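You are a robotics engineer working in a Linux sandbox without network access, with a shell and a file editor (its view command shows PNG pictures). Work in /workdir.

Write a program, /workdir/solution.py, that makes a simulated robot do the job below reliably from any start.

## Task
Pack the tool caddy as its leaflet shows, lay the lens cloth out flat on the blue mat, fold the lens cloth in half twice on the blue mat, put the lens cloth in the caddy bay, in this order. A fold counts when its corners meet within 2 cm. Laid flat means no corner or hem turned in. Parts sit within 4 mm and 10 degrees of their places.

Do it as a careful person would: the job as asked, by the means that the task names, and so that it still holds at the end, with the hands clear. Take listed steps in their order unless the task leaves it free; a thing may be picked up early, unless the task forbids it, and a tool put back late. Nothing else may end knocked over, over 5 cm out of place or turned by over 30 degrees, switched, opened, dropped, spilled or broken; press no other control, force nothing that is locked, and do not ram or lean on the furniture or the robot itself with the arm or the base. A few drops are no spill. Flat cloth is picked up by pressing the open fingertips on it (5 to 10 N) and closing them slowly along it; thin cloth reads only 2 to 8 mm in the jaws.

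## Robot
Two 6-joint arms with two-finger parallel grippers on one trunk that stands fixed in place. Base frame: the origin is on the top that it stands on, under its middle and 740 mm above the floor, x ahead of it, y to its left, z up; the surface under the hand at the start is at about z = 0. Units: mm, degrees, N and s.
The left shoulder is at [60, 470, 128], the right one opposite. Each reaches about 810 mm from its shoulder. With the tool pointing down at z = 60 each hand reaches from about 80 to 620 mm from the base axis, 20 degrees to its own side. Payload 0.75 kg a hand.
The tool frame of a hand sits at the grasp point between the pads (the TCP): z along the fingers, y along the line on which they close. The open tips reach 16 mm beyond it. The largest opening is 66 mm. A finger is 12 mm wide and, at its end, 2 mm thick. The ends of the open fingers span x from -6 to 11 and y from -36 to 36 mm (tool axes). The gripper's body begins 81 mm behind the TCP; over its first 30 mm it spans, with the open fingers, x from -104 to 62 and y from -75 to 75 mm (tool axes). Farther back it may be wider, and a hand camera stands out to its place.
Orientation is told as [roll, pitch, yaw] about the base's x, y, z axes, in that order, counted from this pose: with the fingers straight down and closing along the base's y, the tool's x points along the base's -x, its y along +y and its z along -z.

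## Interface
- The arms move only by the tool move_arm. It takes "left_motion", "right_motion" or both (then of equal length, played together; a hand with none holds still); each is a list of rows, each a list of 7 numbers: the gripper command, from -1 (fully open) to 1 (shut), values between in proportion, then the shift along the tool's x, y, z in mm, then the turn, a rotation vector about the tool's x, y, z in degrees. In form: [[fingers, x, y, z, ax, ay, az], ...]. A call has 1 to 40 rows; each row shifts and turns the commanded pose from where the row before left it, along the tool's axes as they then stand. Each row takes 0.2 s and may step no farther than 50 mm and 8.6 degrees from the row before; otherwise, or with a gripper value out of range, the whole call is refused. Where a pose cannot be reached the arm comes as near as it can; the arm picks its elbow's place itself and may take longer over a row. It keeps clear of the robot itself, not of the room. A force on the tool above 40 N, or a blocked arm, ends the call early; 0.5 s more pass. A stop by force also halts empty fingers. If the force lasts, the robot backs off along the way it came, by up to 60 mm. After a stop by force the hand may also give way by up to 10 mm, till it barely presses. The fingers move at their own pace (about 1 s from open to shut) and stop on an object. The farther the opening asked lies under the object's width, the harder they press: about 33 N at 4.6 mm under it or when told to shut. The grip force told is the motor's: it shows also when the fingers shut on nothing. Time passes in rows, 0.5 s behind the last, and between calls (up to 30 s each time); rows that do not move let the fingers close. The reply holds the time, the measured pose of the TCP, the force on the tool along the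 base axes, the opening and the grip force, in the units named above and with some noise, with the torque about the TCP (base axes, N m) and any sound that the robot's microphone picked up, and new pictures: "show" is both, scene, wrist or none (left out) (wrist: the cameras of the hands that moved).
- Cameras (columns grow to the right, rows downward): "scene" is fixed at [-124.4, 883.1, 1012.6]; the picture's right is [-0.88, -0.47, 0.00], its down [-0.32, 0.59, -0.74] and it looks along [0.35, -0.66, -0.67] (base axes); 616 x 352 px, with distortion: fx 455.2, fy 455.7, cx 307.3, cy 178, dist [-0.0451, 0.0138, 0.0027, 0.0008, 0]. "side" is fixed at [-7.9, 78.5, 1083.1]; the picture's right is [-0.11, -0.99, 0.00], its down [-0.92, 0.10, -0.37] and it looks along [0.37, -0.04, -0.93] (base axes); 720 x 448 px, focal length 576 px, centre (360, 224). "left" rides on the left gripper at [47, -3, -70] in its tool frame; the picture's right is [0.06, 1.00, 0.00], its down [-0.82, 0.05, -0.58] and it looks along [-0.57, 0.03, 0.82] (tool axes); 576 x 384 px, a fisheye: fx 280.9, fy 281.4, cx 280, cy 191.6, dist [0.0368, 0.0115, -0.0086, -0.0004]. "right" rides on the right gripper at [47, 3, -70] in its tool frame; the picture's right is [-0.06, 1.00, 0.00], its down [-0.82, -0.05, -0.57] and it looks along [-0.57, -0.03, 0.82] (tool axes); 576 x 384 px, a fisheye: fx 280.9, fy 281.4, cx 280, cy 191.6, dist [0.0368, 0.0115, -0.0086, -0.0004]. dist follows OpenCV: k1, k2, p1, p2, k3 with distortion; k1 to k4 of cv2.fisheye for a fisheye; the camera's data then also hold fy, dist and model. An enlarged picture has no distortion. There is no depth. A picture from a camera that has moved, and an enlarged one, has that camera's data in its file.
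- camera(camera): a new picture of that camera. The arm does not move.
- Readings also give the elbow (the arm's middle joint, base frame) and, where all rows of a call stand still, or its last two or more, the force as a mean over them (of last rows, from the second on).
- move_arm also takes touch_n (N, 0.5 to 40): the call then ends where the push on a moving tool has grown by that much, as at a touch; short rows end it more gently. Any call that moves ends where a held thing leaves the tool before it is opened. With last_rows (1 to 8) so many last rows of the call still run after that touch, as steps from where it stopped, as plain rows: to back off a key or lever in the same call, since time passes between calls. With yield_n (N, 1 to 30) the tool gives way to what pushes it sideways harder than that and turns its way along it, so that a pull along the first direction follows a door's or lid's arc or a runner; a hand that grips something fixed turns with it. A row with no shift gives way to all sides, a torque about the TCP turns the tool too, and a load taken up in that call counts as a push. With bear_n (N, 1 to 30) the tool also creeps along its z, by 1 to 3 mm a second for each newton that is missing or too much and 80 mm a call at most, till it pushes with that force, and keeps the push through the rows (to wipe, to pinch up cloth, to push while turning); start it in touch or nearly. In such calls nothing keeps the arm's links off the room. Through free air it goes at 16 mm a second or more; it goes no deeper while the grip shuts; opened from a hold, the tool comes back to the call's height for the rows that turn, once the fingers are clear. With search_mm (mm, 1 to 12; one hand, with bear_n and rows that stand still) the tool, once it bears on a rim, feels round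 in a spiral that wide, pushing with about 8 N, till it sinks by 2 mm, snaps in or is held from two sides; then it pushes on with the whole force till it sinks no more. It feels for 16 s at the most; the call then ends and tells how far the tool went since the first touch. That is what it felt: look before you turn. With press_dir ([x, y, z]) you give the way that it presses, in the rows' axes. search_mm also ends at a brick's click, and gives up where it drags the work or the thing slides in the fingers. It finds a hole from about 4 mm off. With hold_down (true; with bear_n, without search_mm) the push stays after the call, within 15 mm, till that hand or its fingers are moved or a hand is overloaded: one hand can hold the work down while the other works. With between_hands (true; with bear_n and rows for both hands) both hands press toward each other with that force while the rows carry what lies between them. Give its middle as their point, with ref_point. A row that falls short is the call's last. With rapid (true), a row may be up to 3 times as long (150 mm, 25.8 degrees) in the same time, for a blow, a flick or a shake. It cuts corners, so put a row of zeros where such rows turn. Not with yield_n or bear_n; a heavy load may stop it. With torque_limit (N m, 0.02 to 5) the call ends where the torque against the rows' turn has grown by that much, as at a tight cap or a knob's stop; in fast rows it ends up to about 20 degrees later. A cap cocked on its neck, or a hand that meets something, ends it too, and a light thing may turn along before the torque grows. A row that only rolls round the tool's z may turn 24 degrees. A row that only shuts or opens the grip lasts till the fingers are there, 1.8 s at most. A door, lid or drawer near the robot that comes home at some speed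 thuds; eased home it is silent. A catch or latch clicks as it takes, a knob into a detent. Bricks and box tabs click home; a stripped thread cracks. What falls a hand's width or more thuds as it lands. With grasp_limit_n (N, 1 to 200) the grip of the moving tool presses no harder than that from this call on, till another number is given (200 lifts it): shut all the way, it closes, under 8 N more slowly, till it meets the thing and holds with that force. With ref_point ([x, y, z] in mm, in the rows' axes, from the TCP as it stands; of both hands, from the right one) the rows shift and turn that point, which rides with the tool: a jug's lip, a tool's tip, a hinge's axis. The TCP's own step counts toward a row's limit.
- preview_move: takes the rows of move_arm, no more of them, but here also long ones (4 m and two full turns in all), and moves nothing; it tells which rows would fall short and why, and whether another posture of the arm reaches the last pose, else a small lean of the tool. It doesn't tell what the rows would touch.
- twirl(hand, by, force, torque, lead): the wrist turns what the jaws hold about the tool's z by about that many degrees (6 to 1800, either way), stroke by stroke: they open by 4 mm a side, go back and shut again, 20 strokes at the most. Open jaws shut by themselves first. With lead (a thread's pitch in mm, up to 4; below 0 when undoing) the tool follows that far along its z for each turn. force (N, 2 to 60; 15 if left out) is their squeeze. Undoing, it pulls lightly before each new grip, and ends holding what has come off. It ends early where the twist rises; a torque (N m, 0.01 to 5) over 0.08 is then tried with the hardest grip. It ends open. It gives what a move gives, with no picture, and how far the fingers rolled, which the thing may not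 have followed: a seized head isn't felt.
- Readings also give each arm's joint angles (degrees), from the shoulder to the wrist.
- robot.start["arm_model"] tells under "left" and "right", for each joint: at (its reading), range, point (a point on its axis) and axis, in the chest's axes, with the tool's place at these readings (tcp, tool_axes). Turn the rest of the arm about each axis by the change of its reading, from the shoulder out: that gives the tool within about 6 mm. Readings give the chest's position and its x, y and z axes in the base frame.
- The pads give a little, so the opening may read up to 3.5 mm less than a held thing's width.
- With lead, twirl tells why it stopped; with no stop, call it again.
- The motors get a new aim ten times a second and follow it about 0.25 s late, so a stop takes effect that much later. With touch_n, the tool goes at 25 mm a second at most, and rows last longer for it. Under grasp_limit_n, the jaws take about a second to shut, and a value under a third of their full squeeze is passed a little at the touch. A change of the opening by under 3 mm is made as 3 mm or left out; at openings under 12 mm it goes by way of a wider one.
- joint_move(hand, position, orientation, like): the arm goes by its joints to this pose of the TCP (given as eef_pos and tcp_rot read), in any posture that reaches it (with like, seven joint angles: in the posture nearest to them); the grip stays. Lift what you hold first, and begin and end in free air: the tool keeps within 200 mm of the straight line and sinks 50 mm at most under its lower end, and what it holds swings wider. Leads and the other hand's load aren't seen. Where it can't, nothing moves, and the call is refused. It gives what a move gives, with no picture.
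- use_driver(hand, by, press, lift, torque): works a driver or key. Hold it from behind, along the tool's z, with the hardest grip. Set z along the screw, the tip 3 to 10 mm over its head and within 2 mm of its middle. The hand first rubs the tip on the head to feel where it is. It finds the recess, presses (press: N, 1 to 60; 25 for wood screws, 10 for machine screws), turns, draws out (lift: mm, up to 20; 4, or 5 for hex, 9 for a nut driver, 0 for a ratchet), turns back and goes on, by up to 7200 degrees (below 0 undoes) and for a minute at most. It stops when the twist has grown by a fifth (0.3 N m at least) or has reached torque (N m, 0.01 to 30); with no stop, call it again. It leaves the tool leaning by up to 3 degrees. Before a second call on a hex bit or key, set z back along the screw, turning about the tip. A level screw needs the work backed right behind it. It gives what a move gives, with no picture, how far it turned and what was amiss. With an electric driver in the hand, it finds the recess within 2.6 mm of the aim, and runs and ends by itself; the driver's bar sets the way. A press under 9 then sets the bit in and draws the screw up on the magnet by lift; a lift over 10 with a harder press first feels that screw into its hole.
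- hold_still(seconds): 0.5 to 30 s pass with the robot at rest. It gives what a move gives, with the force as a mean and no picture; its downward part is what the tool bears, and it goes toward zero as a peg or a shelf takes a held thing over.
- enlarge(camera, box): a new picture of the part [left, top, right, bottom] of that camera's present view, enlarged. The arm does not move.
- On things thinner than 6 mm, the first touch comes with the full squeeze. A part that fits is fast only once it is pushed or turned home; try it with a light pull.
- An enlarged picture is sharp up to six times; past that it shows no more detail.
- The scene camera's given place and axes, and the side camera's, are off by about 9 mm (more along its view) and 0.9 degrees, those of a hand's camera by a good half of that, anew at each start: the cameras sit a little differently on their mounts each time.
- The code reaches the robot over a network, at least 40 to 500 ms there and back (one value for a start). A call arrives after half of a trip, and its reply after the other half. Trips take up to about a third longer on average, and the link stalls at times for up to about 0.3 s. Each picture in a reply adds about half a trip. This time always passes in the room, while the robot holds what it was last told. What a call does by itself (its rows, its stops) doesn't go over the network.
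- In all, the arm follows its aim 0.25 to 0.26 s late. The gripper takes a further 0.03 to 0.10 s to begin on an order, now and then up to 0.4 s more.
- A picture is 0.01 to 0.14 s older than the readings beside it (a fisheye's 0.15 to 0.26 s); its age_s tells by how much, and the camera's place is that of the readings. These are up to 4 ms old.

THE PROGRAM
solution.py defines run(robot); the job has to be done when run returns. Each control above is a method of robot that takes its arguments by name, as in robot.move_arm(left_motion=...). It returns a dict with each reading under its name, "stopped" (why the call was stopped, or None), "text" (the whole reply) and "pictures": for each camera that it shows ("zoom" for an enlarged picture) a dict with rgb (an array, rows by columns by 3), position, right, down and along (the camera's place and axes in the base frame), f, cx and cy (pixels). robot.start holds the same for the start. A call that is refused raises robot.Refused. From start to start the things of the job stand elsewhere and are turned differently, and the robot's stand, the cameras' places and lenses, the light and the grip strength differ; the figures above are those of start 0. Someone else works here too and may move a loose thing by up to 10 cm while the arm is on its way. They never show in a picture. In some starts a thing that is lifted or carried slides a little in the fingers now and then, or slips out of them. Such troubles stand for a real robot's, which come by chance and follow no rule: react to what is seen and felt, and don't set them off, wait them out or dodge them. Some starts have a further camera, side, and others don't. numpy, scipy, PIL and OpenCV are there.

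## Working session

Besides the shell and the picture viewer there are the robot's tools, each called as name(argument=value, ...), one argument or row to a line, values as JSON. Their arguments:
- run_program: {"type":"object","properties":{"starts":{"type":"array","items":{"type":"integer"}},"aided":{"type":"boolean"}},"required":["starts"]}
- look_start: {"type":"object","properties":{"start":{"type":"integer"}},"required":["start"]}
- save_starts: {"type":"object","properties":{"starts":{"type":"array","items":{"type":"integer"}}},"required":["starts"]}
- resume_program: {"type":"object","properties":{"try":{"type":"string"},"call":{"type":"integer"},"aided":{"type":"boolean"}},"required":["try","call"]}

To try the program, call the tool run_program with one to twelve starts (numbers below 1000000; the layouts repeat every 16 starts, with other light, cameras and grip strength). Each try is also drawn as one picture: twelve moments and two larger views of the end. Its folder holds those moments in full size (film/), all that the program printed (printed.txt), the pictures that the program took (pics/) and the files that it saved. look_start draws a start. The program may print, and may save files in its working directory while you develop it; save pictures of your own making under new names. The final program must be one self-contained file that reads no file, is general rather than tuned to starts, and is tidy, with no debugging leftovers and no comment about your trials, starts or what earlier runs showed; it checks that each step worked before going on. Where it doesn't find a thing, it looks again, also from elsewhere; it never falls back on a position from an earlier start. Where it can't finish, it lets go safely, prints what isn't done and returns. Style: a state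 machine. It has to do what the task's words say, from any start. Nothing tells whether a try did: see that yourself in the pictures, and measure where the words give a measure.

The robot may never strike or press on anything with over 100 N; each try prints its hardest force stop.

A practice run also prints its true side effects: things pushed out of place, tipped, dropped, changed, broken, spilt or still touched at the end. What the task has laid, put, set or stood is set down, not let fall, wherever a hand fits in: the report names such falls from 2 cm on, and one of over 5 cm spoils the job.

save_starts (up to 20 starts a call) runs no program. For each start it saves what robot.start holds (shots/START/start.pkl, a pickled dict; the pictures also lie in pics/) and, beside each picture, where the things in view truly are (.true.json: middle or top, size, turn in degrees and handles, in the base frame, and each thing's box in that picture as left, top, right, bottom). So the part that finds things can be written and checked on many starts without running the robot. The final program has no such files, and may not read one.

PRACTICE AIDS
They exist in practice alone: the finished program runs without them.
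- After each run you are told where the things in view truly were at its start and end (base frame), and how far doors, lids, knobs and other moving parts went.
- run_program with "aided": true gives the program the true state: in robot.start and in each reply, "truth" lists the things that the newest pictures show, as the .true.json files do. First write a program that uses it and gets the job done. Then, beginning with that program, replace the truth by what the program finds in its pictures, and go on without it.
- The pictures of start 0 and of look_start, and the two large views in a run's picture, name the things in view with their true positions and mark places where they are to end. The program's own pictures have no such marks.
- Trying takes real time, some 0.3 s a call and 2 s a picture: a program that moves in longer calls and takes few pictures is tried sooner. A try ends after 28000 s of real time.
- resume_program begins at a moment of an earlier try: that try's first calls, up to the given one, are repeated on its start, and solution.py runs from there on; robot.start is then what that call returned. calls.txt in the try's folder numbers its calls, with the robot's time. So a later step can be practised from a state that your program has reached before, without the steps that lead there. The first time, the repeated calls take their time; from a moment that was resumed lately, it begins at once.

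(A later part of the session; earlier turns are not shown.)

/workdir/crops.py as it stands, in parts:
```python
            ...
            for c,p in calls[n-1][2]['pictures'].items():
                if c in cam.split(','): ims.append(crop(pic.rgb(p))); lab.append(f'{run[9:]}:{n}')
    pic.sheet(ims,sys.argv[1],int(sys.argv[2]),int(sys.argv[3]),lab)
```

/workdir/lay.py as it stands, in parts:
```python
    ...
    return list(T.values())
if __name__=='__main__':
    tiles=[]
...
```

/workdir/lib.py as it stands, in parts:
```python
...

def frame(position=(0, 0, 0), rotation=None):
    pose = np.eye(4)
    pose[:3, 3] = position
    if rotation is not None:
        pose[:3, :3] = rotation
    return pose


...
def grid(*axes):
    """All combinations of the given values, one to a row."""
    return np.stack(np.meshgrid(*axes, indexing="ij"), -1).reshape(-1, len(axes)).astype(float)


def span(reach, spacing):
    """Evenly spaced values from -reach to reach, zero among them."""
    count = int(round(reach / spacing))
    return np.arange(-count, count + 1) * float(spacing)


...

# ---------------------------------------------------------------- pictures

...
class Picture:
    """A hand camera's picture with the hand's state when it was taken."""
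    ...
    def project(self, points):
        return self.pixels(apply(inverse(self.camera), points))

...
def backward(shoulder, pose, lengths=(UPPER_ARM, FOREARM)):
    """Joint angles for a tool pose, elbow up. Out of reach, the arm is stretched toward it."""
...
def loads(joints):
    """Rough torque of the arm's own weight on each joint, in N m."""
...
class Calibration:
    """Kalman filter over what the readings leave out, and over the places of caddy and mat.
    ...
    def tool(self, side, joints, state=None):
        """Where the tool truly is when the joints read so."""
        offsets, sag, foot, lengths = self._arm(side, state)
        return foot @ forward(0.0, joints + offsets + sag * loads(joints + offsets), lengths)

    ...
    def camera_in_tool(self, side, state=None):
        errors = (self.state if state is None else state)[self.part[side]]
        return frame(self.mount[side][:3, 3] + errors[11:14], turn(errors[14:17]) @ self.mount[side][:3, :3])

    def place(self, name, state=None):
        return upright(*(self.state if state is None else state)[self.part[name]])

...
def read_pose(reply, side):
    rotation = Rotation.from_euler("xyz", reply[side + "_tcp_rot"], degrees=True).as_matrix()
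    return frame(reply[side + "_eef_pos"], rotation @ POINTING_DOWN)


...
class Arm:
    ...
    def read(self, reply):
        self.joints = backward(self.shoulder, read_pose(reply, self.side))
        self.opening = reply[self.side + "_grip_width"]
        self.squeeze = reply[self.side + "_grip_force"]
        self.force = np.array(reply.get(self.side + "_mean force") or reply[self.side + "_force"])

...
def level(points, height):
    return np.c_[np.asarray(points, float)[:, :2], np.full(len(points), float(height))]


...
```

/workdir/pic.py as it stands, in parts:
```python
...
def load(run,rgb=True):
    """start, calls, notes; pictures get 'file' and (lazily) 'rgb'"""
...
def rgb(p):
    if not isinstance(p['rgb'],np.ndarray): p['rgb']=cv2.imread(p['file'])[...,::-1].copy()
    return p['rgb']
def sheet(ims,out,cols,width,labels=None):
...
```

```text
  holds ('l', 1.9)
 [66] fan 404,306,4 244,152,4 467,97,3 463,109,3 0.6 32
  closed ('r', 1.8, np.float64(21.7), np.float64(6.2), np.float64(2.54))
  holds ('r', 1.8)
  hang [  2. 211.   7.] -11.9 10.5 1.8 1.8
 [82] laid 473,245,13 448,25,17 236,6,3 237,244,3 0.98 17
  sides [236. 222. 213. 238.]
LAY
  plan [('l', 90, 0, [0, 0, 0, 0, 0, 0, 0, 0, 0]), ('r', 95, 0, [0, 0, 10, 7, 1, 1, 6, 9, 12])]
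  call 90 move_arm stopped: in row 2 (right hand): the held thing left the tool; the commanded 
  closed ('l', 1.9, np.float64(22.7), np.float64(3.6), np.float64(15.2)) ('r', 2.1, np.float64(23.3), np.float64(4.3), np.float64(9.74))
  holds ('l', 1.9) ('r', 2.1)
  hang [  1. 217.  -2.] -5.2 9.3 1.9 2.1
 [107] laid 229,249,5 242,8,3 473,11,12 472,246,13 0.98 17
  sides [243. 241. 231. 235.]
FOLD1
  plan [('r', 2, 4, [4, 4, 4, 4, 4, 4, 4, 4, 16]), ('l', 2, 4, [8, 4, 9, 26, 19, 10, 4, 4, 4])]
  call 113 move_arm stopped: in row 3 (left hand): the held thing left the tool; the commanded p
  closed ('r', 1.8, np.float64(23.4), np.float64(4.3), np.float64(6.93)) ('l', 2.1, np.float64(18.2), np.float64(5.6), np.float64(6.37))
  holds ('r', 1.8) ('l', 2.1)
 [124] pulled 241,130,4 240,-53,75 483,-60,93 481,125,13 0.77 103
 [126] down 241,130,5 242,87,4 487,75,11 481,123,14 0.46 25
 [133] fold1 241,130,4 246,86,10 484,114,24 484,126,6 0.46 24
RESULT1 [  5. -44.   6.] [  0. -12.  18.]
  plan [('l', 93, -16, [16, 16, 16, 16, 16, 16, 16, 16]), ('r', -87, -16, [22, 16, 16, 16, 16, 16, 16, 16])]
  closed ('l', 8.2, np.float64(12.7), np.float64(6.6), np.float64(16.26)) ('r', 1.6, np.float64(4.7), np.float64(6.0), np.float64(10.83))
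  holds ('l', 1.9) ('r', 1.4)
 [145] up 241,129,5 265,107,15 376,118,87 370,105,79 0.3 90
 [153] fold2 241,129,7 261,107,9 247,114,6 287,106,12 0.24 30
RESULT2 52
  plan [('r', 48, 0, [14, 10, 11, 12, 3, 0, 0, 0, 0])]
  closed ('r', 3.5, np.float64(21.0), np.float64(6.1), np.float64(11.98))
  holds ('r', 2.9)
 [161] hangs 244,125,11 257,110,8 344,20,141 393,20,7 0.31 152
 [163] in bay 321,41,8 413,18,11 502,-168,26 463,-68,8 0.43 40
 [167] end 321,41,8 414,19,11 517,-166,39 463,-68,8 0.43 40
RESULT3 286 [-55.  94.  16.]

start 8: the program crashed; ended at 448 s after 160 calls; force stops 0; side effects: none; picture: runs/017_start8/film.png
truly, at the start (base frame, mm): solder pump middle [470.0, -368.0, 11.0], turned 78.0 degrees; tip pack middle [584.0, -387.0, 17.0], turned -149.0 degrees; pocket multimeter middle [124.0, -284.0, 15.0], turned 83.0 degrees; meter battery middle [559.0, -307.0, 24.0], turned -111.0 degrees; meter battery middle [500.0, -496.0, 24.0], turned 76.0 degrees; flux bottle middle [313.0, -312.0, 39.0], turned 57.0 degrees; solder spool middle [238.0, -386.0, 15.0], turned 105.0 degrees; tip cleaner middle [533.0, -448.0, 14.0], turned 95.0 degrees; wire spool middle [319.0, -378.0, 17.0], turned -98.0 degrees; wire spool middle [373.0, -300.0, 17.0], turned -118.0 degrees; lens cloth middle [325.0, -490.0, 11.0], its own corners [[203.0, -441.0, 1.0], [212.0, -554.0, 1.0], [451.0, -521.0, 1.0], [439.0, -444.0, 1.0]], 42% lying open; blue mat top [370.0, 140.0, 2.0], turned -90.0 degrees; caddy bay top [482.0, -140.0, 7.0], turned -90.0 degrees; brown mailer right back ear middle [402.0, 501.0, 2.0], turned to 0.0 degrees (shut 90.0, open 0.0); brown mailer right wall top middle [320.0, 460.0, 2.0], turned to 0.0 degrees (shut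 90.0, open 0.0); brown mailer right outer wall middle [320.0, 492.0, 2.0], turned to -0.0 degrees (shut 90.0, open 0.0)
truly, at the end (base frame, mm): solder pump middle [470.0, -368.0, 11.0], turned 78.0 degrees; tip pack middle [584.0, -387.0, 17.0], turned -149.0 degrees; pocket multimeter middle [124.0, -284.0, 15.0], turned 83.0 degrees; meter battery middle [559.0, -307.0, 24.0], turned -111.0 degrees; meter battery middle [500.0, -496.0, 24.0], turned 76.0 degrees; flux bottle middle [313.0, -312.0, 39.0], turned 57.0 degrees; solder spool middle [238.0, -386.0, 15.0], turned 105.0 degrees; tip cleaner middle [533.0, -448.0, 14.0], turned 95.0 degrees; wire spool middle [319.0, -378.0, 17.0], turned -98.0 degrees; wire spool middle [373.0, -300.0, 17.0], turned -118.0 degrees; lens cloth middle [369.0, 227.0, 11.0], its own corners [[434.0, 324.0, 4.0], [294.0, 248.0, 10.0], [464.0, 247.0, 17.0], [273.0, 266.0, 9.0]], 34% lying open; blue mat top [370.0, 140.0, 2.0], turned -90.0 degrees; caddy bay top [482.0, -140.0, 7.0], turned -90.0 degrees; relay box middle [270.0, 345.0, 11.0], turned -90.0 degrees; brown mailer right inner wall middle [320.0, 428.0, 2.0], turned to 0.0 degrees (shut 90.0, open 0.0); brown mailer right wall top middle [320.0, 460.0, 2.0], turned to 0.0 degrees (shut 90.0, open 0.0)
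truly, parts that move: brown mailer right back ear turns from 90 (shut) to 0 (open) degrees: 0 at the start, 0 to 0 on the way, 0 at the end; brown mailer right wall top turns from 90 (shut) to 0 (open) degrees: 0 at the start, 0 to 0 on the way, 0 at the end; brown mailer right outer wall turns from 90 (shut) to 0 (open) degrees: -0 at the start, -0 to -0 on the way, -0 at the end; brown mailer right inner wall turns from 90 (shut) to 0 (open) degrees: 0 at the start, 0 to 0 on the way, 0 at the end
opped: in row 3 (left hand): the held thing left the tool; the commanded p
  closed ('l', 1.8, np.float64(23.5), np.float64(5.8), np.float64(16.54))
  holds ('l', 1.8)
 [70] fan 382,304,1 251,112,11 478,78,3 457,103,3 0.53 40
  call 75 move_arm stopped: in row 5 (right hand): the held thing left the tool; the commanded 
  closed ('r', 1.8, np.float64(23.5), np.float64(4.8), np.float64(8.79))
  holds ('r', 1.8)
  hang [  4. 211.   0.] -9.3 4.9 1.8 1.8
 [91] laid 470,248,4 469,15,22 238,0,4 225,223,3 0.96 22
  sides [246. 234. 232. 224.]
LAY
  plan [('l', -84, 8, [8, 8, 8, 8, 8, 8, 8, 8, 8]), ('r', 94, 12, [12, 12, 12, 12, 12, 12, 12, 12, 13])]
  call 97 move_arm stopped: in row 2 (left hand): the held thing left the tool; the commanded p
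  closed ('l', 1.9, np.float64(22.0), np.float64(5.4), np.float64(16.42)) ('r', 0.6, np.float64(23.3), np.float64(4.9), np.float64(11.31))
  holds ('l', 1.9) ('r', 0.8)
  hang [ -1. 221.   4.] -1.0 -1.2 1.9 0.8
 [114] laid 252,321,1 256,173,6 245,248,16 436,251,3 0.5 29
  sides [197. 148.  77. 191.]
LAY
  closed ('l', 4.2, np.float64(23.2), np.float64(6.5), np.float64(12.93))
  holds ('l', 3.0)
 [122] fan 236,299,1 255,173,7 258,243,4 423,251,3 0.46 27
  !! far
  closed ('r', 0.0, np.float64(-87.0), np.float64(25.6), np.float64(-2.42))
  holds ('r', 0.0)
 [133] missed 237,298,1 255,173,7 259,242,4 423,251,4 0.46 27
  !! far
  closed ('r', 0.0, np.float64(-88.5), np.float64(14.7), np.float64(-0.25))
  holds ('r', 0.0)
 [143] missed 237,298,1 255,173,7 259,242,4 423,251,4 0.46 27
  !! far
  !! hand gap -6
  !! hand gap 5
  hang [ -1. 221.  -0.] -2.4 -0.7 3.0 40.0
 [159] laid 438,319,4 298,244,10 468,242,17 277,262,9 0.34 43
  sides [171. 159. 170. 192.]
FOLD1
  no plan right [300. 251.   2.]
  no plan right [464. 247.   2.]
Traceback (most recent call last):
  File "solution.py", line 1126, in run
    try: trial(robot)
         ~~~~~^^^^^^^
  File "solution.py", line 1352, in trial
    G=take(holds,ids); lead(w,holds,pull,pace=18,look=True); C,_=see('pulled')
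  File "solution.py", line 1315, in take
    gather(w,{a:holds[a] for a in corners},{a:v[0] for a,v in hw.items()},{a:v[1] for a,v in hw.items()},*spec,floor=2+0.8*(spec[0]>spec[1]))
                ~~~~~^^^
TypeError: 'NoneType' object is not subscriptable

start 9: the program crashed; ended at 288 s after 93 calls; force stops 1, the hardest at 43 N; side effects: sc cloth is still touched; picture: runs/017_start9/film.png
truly, at the start (base frame, mm): solder pump middle [666.0, -552.0, 11.0], turned -173.0 degrees; tip pack middle [323.0, -399.0, 17.0], turned -56.0 degrees; pocket multimeter middle [221.0, -340.0, 15.0], turned -83.0 degrees; meter battery middle [703.0, -411.0, 24.0], turned 19.0 degrees; meter battery middle [469.0, -289.0, 24.0], turned 171.0 degrees; flux bottle middle [572.0, -417.0, 39.0], turned 147.0 degrees; solder spool middle [321.0, -322.0, 15.0], turned -98.0 degrees; tip cleaner middle [405.0, -302.0, 14.0], turned 167.0 degrees; wire spool middle [474.0, -343.0, 17.0], turned 62.0 degrees; wire spool middle [107.0, -250.0, 17.0], turned 90.0 degrees; lens cloth middle [342.0, -510.0, 11.0], its own corners [[214.0, -480.0, 1.0], [240.0, -589.0, 1.0], [471.0, -519.0, 1.0], [447.0, -444.0, 1.0]], 42% lying open; blue mat top [370.0, 140.0, 2.0], turned -90.0 degrees; caddy bay top [482.0, -140.0, 7.0], turned -90.0 degrees; brown mailer right back ear middle [401.0, 502.0, 2.0], turned to 0.0 degrees (shut 90.0, open 0.0); brown mailer right wall top middle [320.0, 460.0, 2.0], turned to 0.0 degrees (shut 90.0, open 0.0); brown mailer right outer wall middle [320.0, 493.0, 2.0], turned to -0.0 degrees (shut 90.0, open 0.0)
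truly, at the end (base frame, mm): solder pump middle [666.0, -552.0, 11.0], turned -173.0 degrees; tip pack middle [323.0, -399.0, 17.0], turned -56.0 degrees; pocket multimeter middle [221.0, -340.0, 15.0], turned -83.0 degrees; meter battery middle [703.0, -411.0, 24.0], turned 19.0 degrees; meter battery middle [469.0, -289.0, 24.0], turned 171.0 degrees; flux bottle middle [572.0, -417.0, 39.0], turned 147.0 degrees; solder spool middle [321.0, -322.0, 15.0], turned -98.0 degrees; tip cleaner middle [405.0, -302.0, 14.0], turned 167.0 degrees; wire spool middle [474.0, -343.0, 17.0], turned 62.0 degrees; wire spool middle [107.0, -250.0, 17.0], turned 90.0 degrees; lens cloth middle [344.0, 128.0, 11.0], its own corners [[447.0, 265.0, 11.0], [442.0, 37.0, 16.0], [258.0, 0.0, 58.0], [237.0, 225.0, 24.0]], 91% lying open; blue mat top [370.0, 140.0, 2.0], turned -90.0 degrees; caddy bay top [482.0, -140.0, 7.0], turned -90.0 degrees; relay box middle [270.0, 345.0, 11.0], turned -90.0 degrees; tool caddy middle [392.0, -140.0, 14.0], turned -90.0 degrees; diode box middle [380.0, 345.0, 11.0], turned -86.0 degrees
truly, parts that move: brown mailer right back ear turns from 90 (shut) to 0 (open) degrees: 0 at the start, 0 to 0 on the way, 0 at the end; brown mailer right wall top turns from 90 (shut) to 0 (open) degrees: 0 at the start, 0 to 0 on the way, 0 at the end; brown mailer right outer wall turns from 90 (shut) to 0 (open) degrees: -0 at the start, -0 to -0 on the way, -0 at the end; brown mailer right inner wall turns from 90 (shut) to 0 (open) degrees: 0 at the start, 0 to 0 on the way, 0 at the end
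{'one': (24, 36, True, 2), 'many': (40, 52, True, 4), 'hover': 2, 'flip': 0} 140
  holds ('r', 3.4)
 [55] strip 243,161,3 243,31,4 478,66,3 478,100,9 0.38 33
LAY
  closed ('l', 3.0, np.float64(22.1), np.float64(4.8), np.float64(8.14))
  holds ('l', 2.3)
 [63] fan 411,313,4 249,155,5 464,57,8 446,114,3 0.55 34
  call 69 move_arm stopped: in row 3 (right hand): the held thing left the tool; the commanded 
  closed ('r', 1.5, np.float64(20.0), np.float64(5.7), np.float64(9.46))
  holds ('r', 1.5)
  hang [  3. 214.   0.] -6.0 9.3 2.3 1.5
 [85] laid 465,248,17 445,28,16 233,0,8 229,241,3 0.97 20
  sides [236. 221. 214. 242.]
LAY
  plan [('l', -88, 0, [0, 0, 0, 0, 0, 0, 0, 0, 0]), ('r', -82, 0, [0, 0, 8, 5, 0, 0, 4, 6, 9])]
  closed ('l', 6.5, np.float64(14.6), np.float64(3.4), np.float64(17.5)) ('r', 3.8, np.float64(20.1), np.float64(3.4), np.float64(4.56))
  holds ('l', 1.5) ('r', 1.5)
  call 93 move_arm stopped: in row 4 (left hand): the force on the tool passed its limit at 43 
Traceback (most recent call last):
  File "solution.py", line 1126, in run
    try: trial(robot)
         ~~~~~^^^^^^^
  File "solution.py", line 1339, in trial
    lead(w,holds,{a:t[:3] for a,t in T.items()},pace=28); print('  hang',(L.tip-R.tip).round(),L.force[1],R.force[1],L.opening,R.opening)
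    ~~~~^^^^^^^^^^^^^^^^^^^^^^^^^^^^^^^^^^^^^^^^^^^^^^^^
  File "solution.py", line 1256, in lead
    return together(w,{a:[h.pose(p,opening) for p in tracks[a]] for a,h in holds.items()},**k)
  File "solution.py", line 1143, in together
    n=max(len(a.line(last[a],g[i],pace)) for a,g in goals.items())
  File "solution.py", line 1143, in <genexpr>
    n=max(len(a.line(last[a],g[i],pace)) for a,g in goals.items())
              ~~~~~~^^^^^^^^^^^^^^^^^^^
  File "solution.py", line 653, in line
    a, b = self._polar(start), self._polar(end)
                               ~~~~~~~~~~~^^^^^
  File "solution.py", line 643, in _polar
    offset = pose[:3, 3] - self.shoulder
             ~~~~^^^^^^^
TypeError: 'NoneType' object is not subscriptable

start 10: the program crashed; ended at 297 s after 91 calls; force stops 0; side effects: sc cloth is still touched; picture: runs/017_start10/film.png
truly, at the start (base frame, mm): solder pump middle [454.0, -391.0, 11.0], turned -110.0 degrees; tip pack middle [676.0, -612.0, 17.0], turned -11.0 degrees; pocket multimeter middle [246.0, -396.0, 15.0], turned -95.0 degrees; meter battery middle [545.0, -490.0, 24.0], turned -90.0 degrees; meter battery middle [504.0, -570.0, 24.0], turned 35.0 degrees; flux bottle middle [529.0, -356.0, 39.0], turned 111.0 degrees; solder spool middle [171.0, -322.0, 15.0], turned -121.0 degrees; tip cleaner middle [320.0, -366.0, 14.0], turned -164.0 degrees; wire spool middle [383.0, -432.0, 17.0], turned -123.0 degrees; wire spool middle [643.0, -500.0, 17.0], turned -51.0 degrees; lens cloth middle [322.0, -588.0, 11.0], its own corners [[198.0, -543.0, 1.0], [211.0, -655.0, 1.0], [449.0, -612.0, 1.0], [433.0, -534.0, 1.0]], 42% lying open; blue mat top [370.0, 90.0, 2.0], turned -90.0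 degrees; caddy bay top [482.0, -190.0, 7.0], turned -90.0 degrees; brown mailer right back ear middle [402.0, 451.0, 2.0], turned to 0.0 degrees (shut 90.0, open 0.0); brown mailer right outer wall middle [320.0, 442.0, 2.0], turned to -0.0 degrees (shut 90.0, open 0.0); brown mailer right lid wing middle [485.0, 462.0, 2.0], turned to 0.0 degrees (shut 90.0, open 0.0)
truly, at the end (base frame, mm): solder pump middle [454.0, -391.0, 11.0], turned -110.0 degrees; tip pack middle [676.0, -612.0, 17.0], turned -11.0 degrees; pocket multimeter middle [246.0, -396.0, 15.0], turned -95.0 degrees; meter battery middle [545.0, -490.0, 24.0], turned -90.0 degrees; meter battery middle [504.0, -570.0, 24.0], turned 35.0 degrees; flux bottle middle [529.0, -356.0, 39.0], turned 111.0 degrees; solder spool middle [171.0, -322.0, 15.0], turned -121.0 degrees; tip cleaner middle [320.0, -366.0, 14.0], turned -164.0 degrees; wire spool middle [383.0, -432.0, 17.0], turned -123.0 degrees; wire spool middle [643.0, -500.0, 17.0], turned -51.0 degrees; lens cloth middle [350.0, 69.0, 15.0], its own corners [[462.0, 195.0, 3.0], [471.0, -29.0, 23.0], [269.0, -57.0, 51.0], [247.0, 170.0, 68.0]], 89% lying open; blue mat top [370.0, 90.0, 2.0], turned -90.0 degrees; caddy bay top [482.0, -190.0, 7.0], turned -90.0 degrees; relay box middle [270.0, 295.0, 11.0], turned -90.0 degrees; tool caddy middle [392.0, -190.0, 14.0], turned -90.0 degrees; diode box middle [380.0, 295.0, 11.0], turned -86.0 degrees
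truly, parts that move: brown mailer right back ear turns from 90 (shut) to 0 (open) degrees: 0 at the start, 0 to 0 on the way, 0 at the end; brown mailer right outer wall turns from 90 (shut) to 0 (open) degrees: -0 at the start, -0 to -0 on the way, -0 at the end; brown mailer right lid wing turns from 90 (shut) to 0 (open) degrees: 0 at the start, 0 to 0 on the way, 0 at the end; brown mailer right wall top turns from 90 (shut) to 0 (open) degrees: 0 at the start, 0 to 0 on the way, 0 at the end; brown mailer right inner wall turns from 90 (shut) to 0 (open) degrees: 0 at the start, 0 to 0 on the way, 0 at the end
{'one': (24, 36, True, 2), 'many': (40, 52, True, 4), 'hover': 2, 'flip': 0} 90
  holds ('r', 3.1)
 [58] strip 243,91,3 240,7,3 484,46,3 482,49,3 0.4 38
LAY
  closed ('l', 1.7, np.float64(22.6), np.float64(5.5), np.float64(3.97))
  holds ('l', 1.7)
 [66] fan 390,262,1 252,74,4 480,41,4 460,57,3 0.5 49
  closed ('r', 3.7, np.float64(18.6), np.float64(5.2), np.float64(11.09))
  holds ('r', 1.9)
  hang [  2. 210.   3.] -10.1 11.9 1.7 1.9
 [83] laid 466,191,3 480,-22,10 244,-62,3 224,181,3 0.96 16
  sides [242. 215. 239. 245.]
LAY
  plan [('l', -88, 0, [0, 0, 0, 0, 0, 0, 0, 0, 0]), ('r', -80, 0, [0, 0, 0, 0, 0, 0, 0, 0, 0])]
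  closed ('l', 4.9, np.float64(18.9), np.float64(4.4), np.float64(9.41)) ('r', 1.5, np.float64(21.2), np.float64(4.0), np.float64(7.55))
  holds ('l', 1.5) ('r', 1.5)
Traceback (most recent call last):
  File "solution.py", line 1126, in run
    try: trial(robot)
         ~~~~~^^^^^^^
  File "solution.py", line 1339, in trial
    lead(w,holds,{a:t[:3] for a,t in T.items()},pace=28); print('  hang',(L.tip-R.tip).round(),L.force[1],R.force[1],L.opening,R.opening)
    ~~~~^^^^^^^^^^^^^^^^^^^^^^^^^^^^^^^^^^^^^^^^^^^^^^^^
  File "solution.py", line 1256, in lead
    return together(w,{a:[h.pose(p,opening) for p in tracks[a]] for a,h in holds.items()},**k)
  File "solution.py", line 1143, in together
    n=max(len(a.line(last[a],g[i],pace)) for a,g in goals.items())
  File "solution.py", line 1143, in <genexpr>
    n=max(len(a.line(last[a],g[i],pace)) for a,g in goals.items())
              ~~~~~~^^^^^^^^^^^^^^^^^^^
  File "solution.py", line 653, in line
    a, b = self._polar(start), self._polar(end)
                               ~~~~~~~~~~~^^^^^
  File "solution.py", line 643, in _polar
    offset = pose[:3, 3] - self.shoulder
             ~~~~^^^^^^^
TypeError: 'NoneType' object is not subscriptable

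start 11: the program ran to its end; ended at 281 s after 96 calls; force stops 0; side effects: sc cloth is still touched; picture: runs/017_start11/film.png
truly, at the start (base frame, mm): solder pump middle [515.0, -421.0, 11.0], turned -103.0 degrees; tip pack middle [507.0, -288.0, 17.0], turned 39.0 degrees; pocket multimeter middle [235.0, -405.0, 15.0], turned -176.0 degrees; meter battery middle [461.0, -546.0, 24.0], turned 19.0 degrees; meter battery middle [437.0, -305.0, 24.0], turned -179.0 degrees; flux bottle middle [627.0, -496.0, 39.0], turned 161.0 degrees; solder spool middle [362.0, -303.0, 15.0], turned 58.0 degrees; tip cleaner middle [428.0, -408.0, 14.0], turned -114.0 degrees; wire spool middle [698.0, -419.0, 17.0], turned 56.0 degrees; wire spool middle [146.0, -327.0, 17.0], turned 158.0 degrees; lens cloth middle [325.0, -490.0, 11.0], its own corners [[203.0, -441.0, 1.0], [212.0, -553.0, 1.0], [451.0, -521.0, 1.0], [439.0, -443.0, 1.0]], 42% lying open; blue mat top [370.0, 140.0, 2.0], turned -90.0 degrees; caddy bay top [482.0, -140.0, 7.0], turned -90.0 degrees; brown mailer right back ear middle [401.0, 502.0, 2.0], turned to 0.0 degrees (shut 90.0, open 0.0); brown mailer right wall top middle [320.0, 460.0, 2.0], turned to 0.0 degrees (shut 90.0, open 0.0); brown mailer right outer wall middle [320.0, 493.0, 2.0], turned to -0.0 degrees (shut 90.0, open 0.0)
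truly, at the end (base frame, mm): solder pump middle [515.0, -421.0, 11.0], turned -103.0 degrees; tip pack middle [507.0, -288.0, 17.0], turned 39.0 degrees; pocket multimeter middle [235.0, -405.0, 15.0], turned -176.0 degrees; meter battery middle [461.0, -546.0, 24.0], turned 19.0 degrees; meter battery middle [437.0, -305.0, 24.0], turned -179.0 degrees; flux bottle middle [627.0, -496.0, 39.0], turned 161.0 degrees; solder spool middle [362.0, -303.0, 15.0], turned 58.0 degrees; tip cleaner middle [428.0, -408.0, 14.0], turned -114.0 degrees; wire spool middle [698.0, -419.0, 17.0], turned 56.0 degrees; wire spool middle [146.0, -327.0, 17.0], turned 158.0 degrees; lens cloth middle [359.0, 187.0, 14.0], its own corners [[358.0, 303.0, 1.0], [265.0, 245.0, 5.0], [408.0, 75.0, 9.0], [435.0, 99.0, 3.0]], 31% lying open; blue mat top [370.0, 140.0, 2.0], turned -90.0 degrees; caddy bay top [482.0, -140.0, 7.0], turned -90.0 degrees; diode box middle [380.0, 345.0, 11.0], turned -86.0 degrees; relay box middle [270.0, 345.0, 11.0], turned -90.0 degrees; brown mailer right inner wall middle [320.0, 428.0, 2.0], turned to 0.0 degrees (shut 90.0, open 0.0)
truly, parts that move: brown mailer right back ear turns from 90 (shut) to 0 (open) degrees: 0 at the start, 0 to 0 on the way, 0 at the end; brown mailer right wall top turns from 90 (shut) to 0 (open) degrees: 0 at the start, 0 to 0 on the way, 0 at the end; brown mailer right outer wall turns from 90 (shut) to 0 (open) degrees: -0 at the start, -0 to -0 on the way, -0 at the end; brown mailer right inner wall turns from 90 (shut) to 0 (open) degrees: 0 at the start, 0 to 0 on the way, 0 at the end
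{'one': (24, 36, True, 2), 'many': (40, 52, True, 4), 'hover': 2, 'flip': 0} 140
  holds ('r', 2.7)
 [56] strip 242,110,3 271,28,5 480,72,3 476,99,3 0.26 40
LAY
  closed ('l', 3.4, np.float64(22.7), np.float64(5.1), np.float64(8.9))
  holds ('l', 3.1)
 [64] fan 364,296,2 272,237,5 414,68,9 442,91,3 0.31 38
  !! far
  closed ('r', 0.0, np.float64(37.5), np.float64(42.7), np.float64(-1.87))
  holds ('r', 0.0)
 [76] missed 366,296,1 273,238,5 414,68,9 442,91,3 0.31 39
  !! far
  closed ('r', 0.0, np.float64(42.0), np.float64(10.3), np.float64(-0.56))
  holds ('r', 0.0)
 [86] missed 366,296,1 273,239,5 414,68,9 442,91,3 0.31 39
  !! far
  closed ('r', 0.0, np.float64(42.7), np.float64(22.7), np.float64(0.39))
  holds ('r', 0.0)
 [96] missed 367,296,1 273,239,5 414,68,9 442,91,3 0.31 40
```

```bash
cd /workdir
cat > tv.py <<'E'
"""tv.py out cols width run:calls ... : top views of the mat from the fixed camera's enlarged pictures / wrist pictures"""
import sys,pic,pickle,re
from lib import *
def calib(notes):
    cal=Calibration.__new__(Calibration); cal.__dict__.update(pickle.loads([n for n in notes if n[1]=='snap'][0][2])['cal']); return cal
def picture(cal,r,side):
    p=r['pictures'][side]; pic.rgb(p); j=backward(cal.shoulder[side],read_pose(r,side)); T=cal.tool(side,j)
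    return Picture(p,side,j,r[side+'_grip_width'],T,T@cal.camera_in_tool(side))
def topview(cal,r,cam,half=175,cell=1.0,centre=None):
    m=cal.place('mat')[:3,3] if centre is None else centre; pts=level(grid(m[0]+span(half,cell)[::-1],m[1]+span(half,cell)[::-1]),3); n=int(len(pts)**.5)
    p=r['pictures'][cam]; im=pic.rgb(p)
    if cam=='zoom':
        d=pts-p['position']; px=np.c_[d@p['right'],d@p['down']]/(d@p['along'])[:,None]*p['f']+(p['cx'],p['cy'])
    else: px=picture(cal,r,cam).project(pts)
    return cv2.remap(im,px.reshape(n,n,2).astype(np.float32),None,cv2.INTER_CUBIC)
if __name__=='__main__':
    ims=[];lab=[]
    for a in sys.argv[4:]:
        run,cam,sel=a.split(':'); st,calls,notes=pic.load(run); cal=calib(notes)
        zs=[n+1 for n,c in enumerate(calls) if cam in c[2]['pictures']]
        for s in sel.split(','):
            ns=[zs[int(s[1:])]] if s[0]=='#' and int(s[1:])<len(zs) else [] if s[0]=='#' else [n for n in zs if int(s.split('-')[0])<=n<=int(s.split('-')[-1])]
            for n in ns: ims.append(topview(cal,calls[n-1][2],cam)); lab.append(f'{run[9:]}:{n}')
    pic.sheet(ims,sys.argv[1],int(sys.argv[2]),int(sys.argv[3]),lab)
E
python3 tv.py tmp/a.png 6 1800 $(for s in 0 1 2 3 4 5 6 7 8 9 10 11; do echo "017_start$s:zoom:#0,#1"; done)
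```

```text
(no output)
```

View /workdir/tmp/a.png

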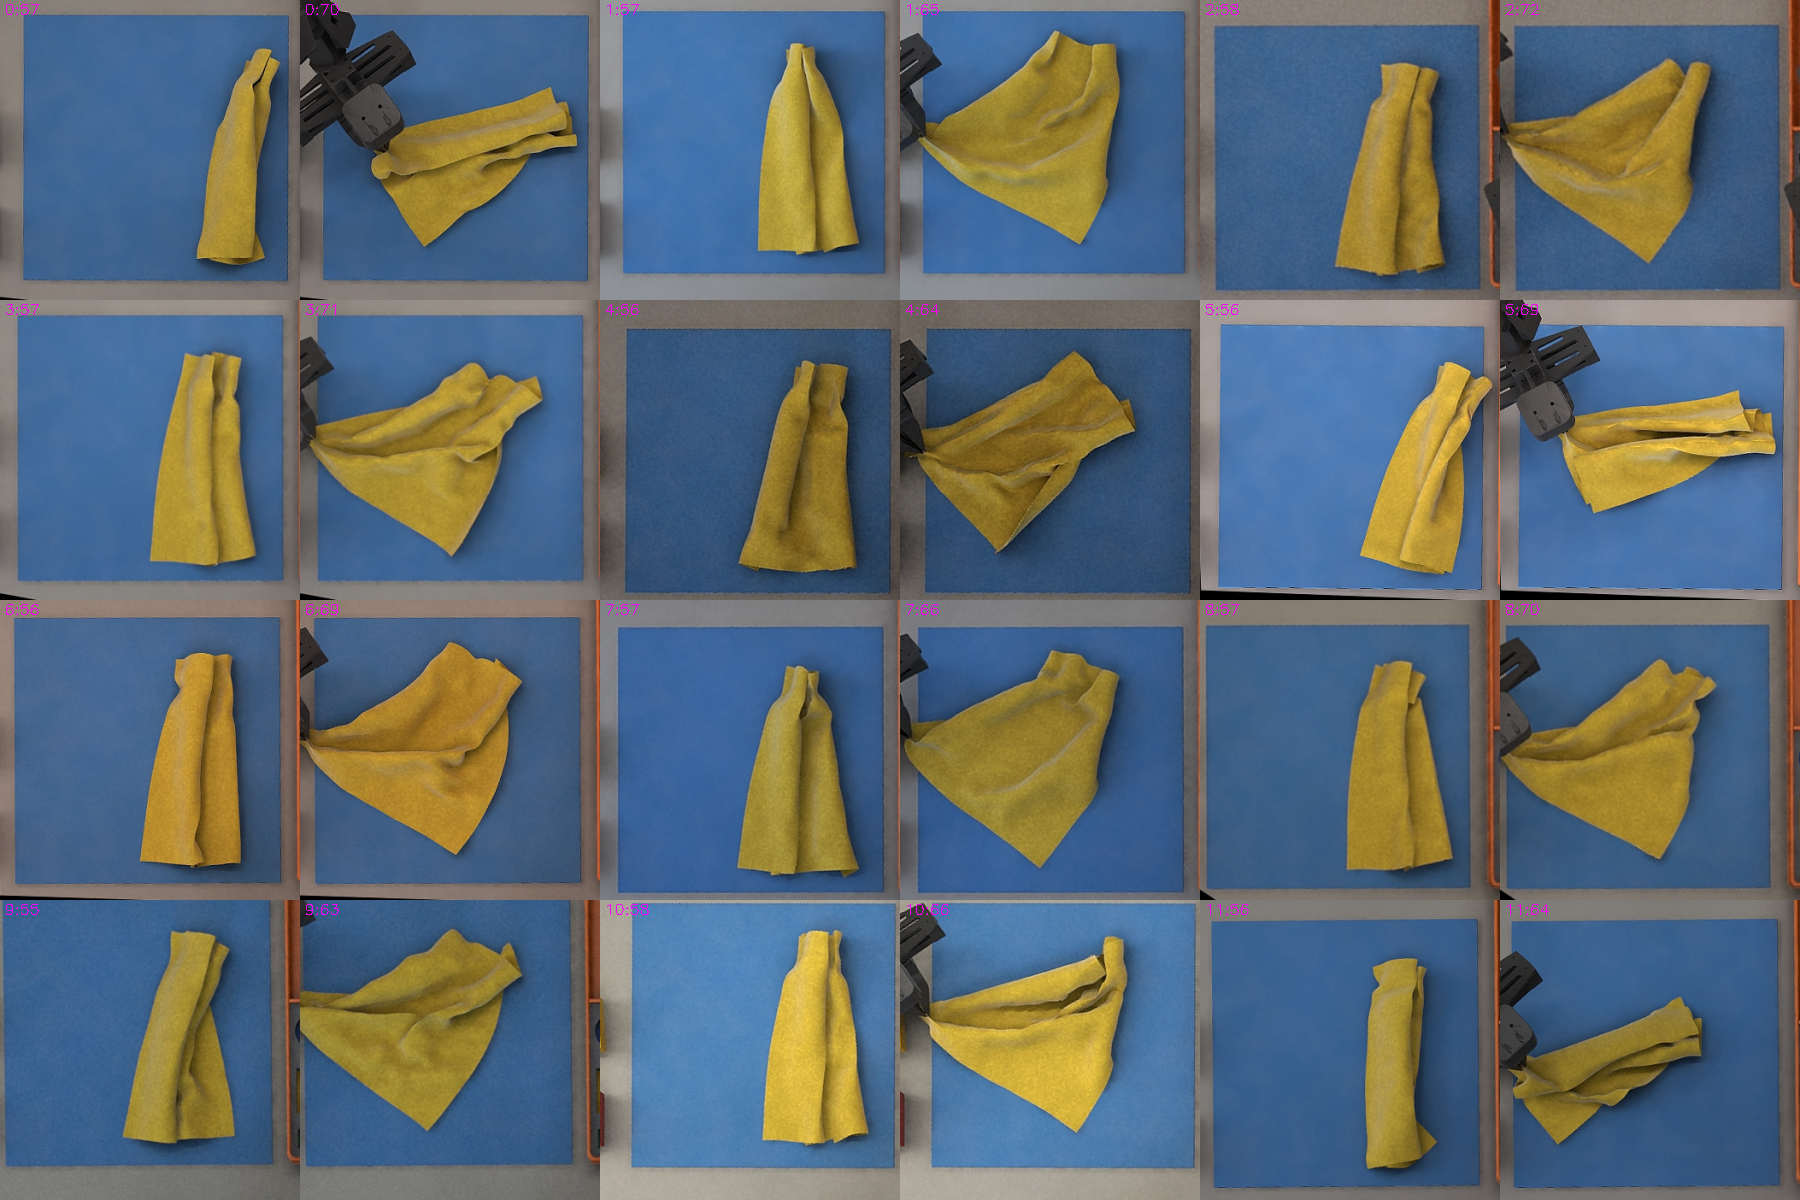

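```bash
cd /workdir && python3 tv.py tmp/a.png 6 1800 "017_start1:zoom:87,106,119,126,145" "017_start2:zoom:88" "017_start3:zoom:94,111,128,140,147,166" "017_start7:zoom:82,107,126,133,153" 017_start6:zoom:85 017_start8:zoom:91 017_start9:zoom:85 017_start10:zoom:83
```

```text
(no output)
```

View /workdir/tmp/a.png

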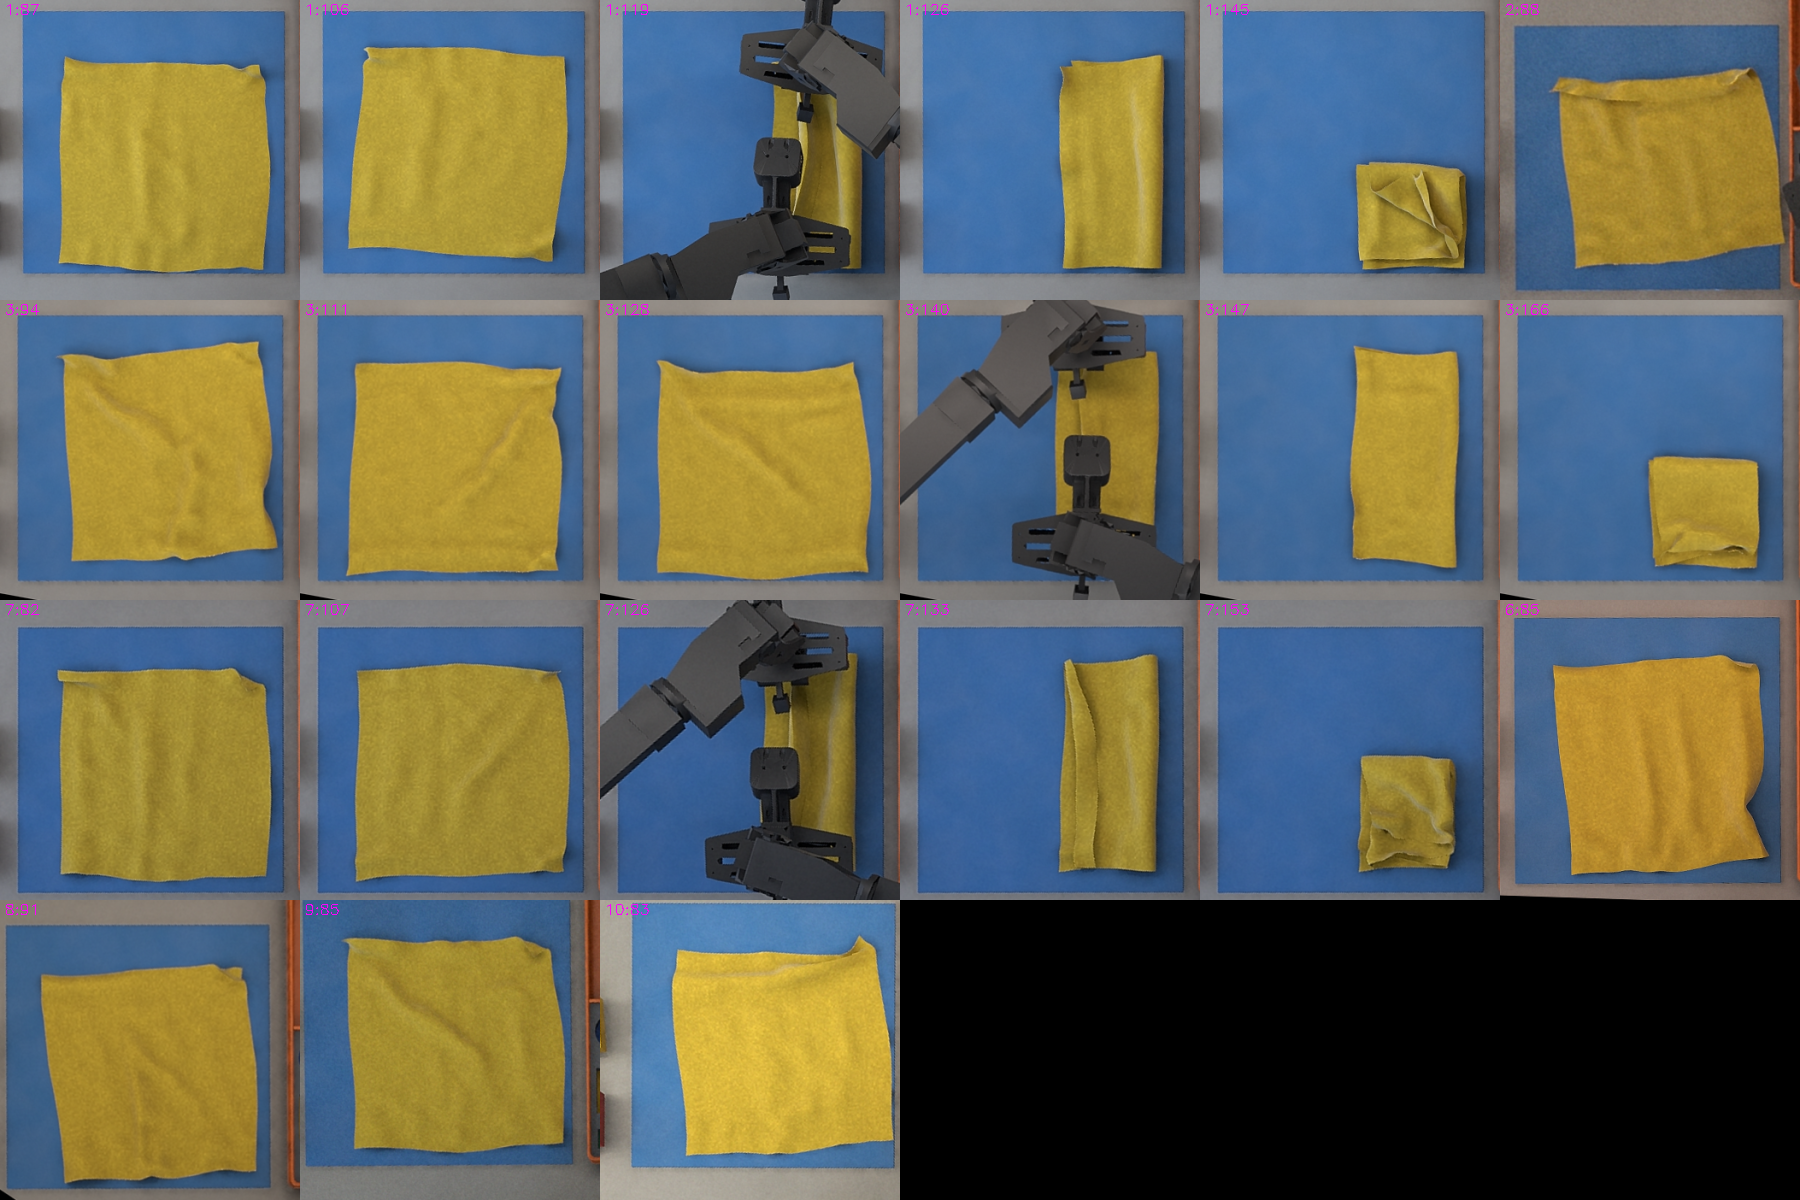

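```bash
cd /workdir && python3 - <<'E'
import pic,cv2,numpy as np
ims=[];lab=[]
for run,a,b,cams in (('017_start1',128,136,'left'),('017_start3',149,157,'left'),('017_start3',149,157,'right'),('017_start1',147,152,'right'),('017_start3',168,173,'right')):
    st,calls,notes=pic.load(run)
    for n in range(a,b+1):
        p=calls[n-1][2]['pictures'].get(cams)
        if p: ims.append(pic.rgb(p)[20:340,100:460]); lab.append(f'{run[9:]}:{n} {cams[0]} {calls[n-1][2][cams+"_grip_width"]}')
pic.sheet(ims,'tmp/a.png',4,1440,lab)
E
```

```text
(no output)
```

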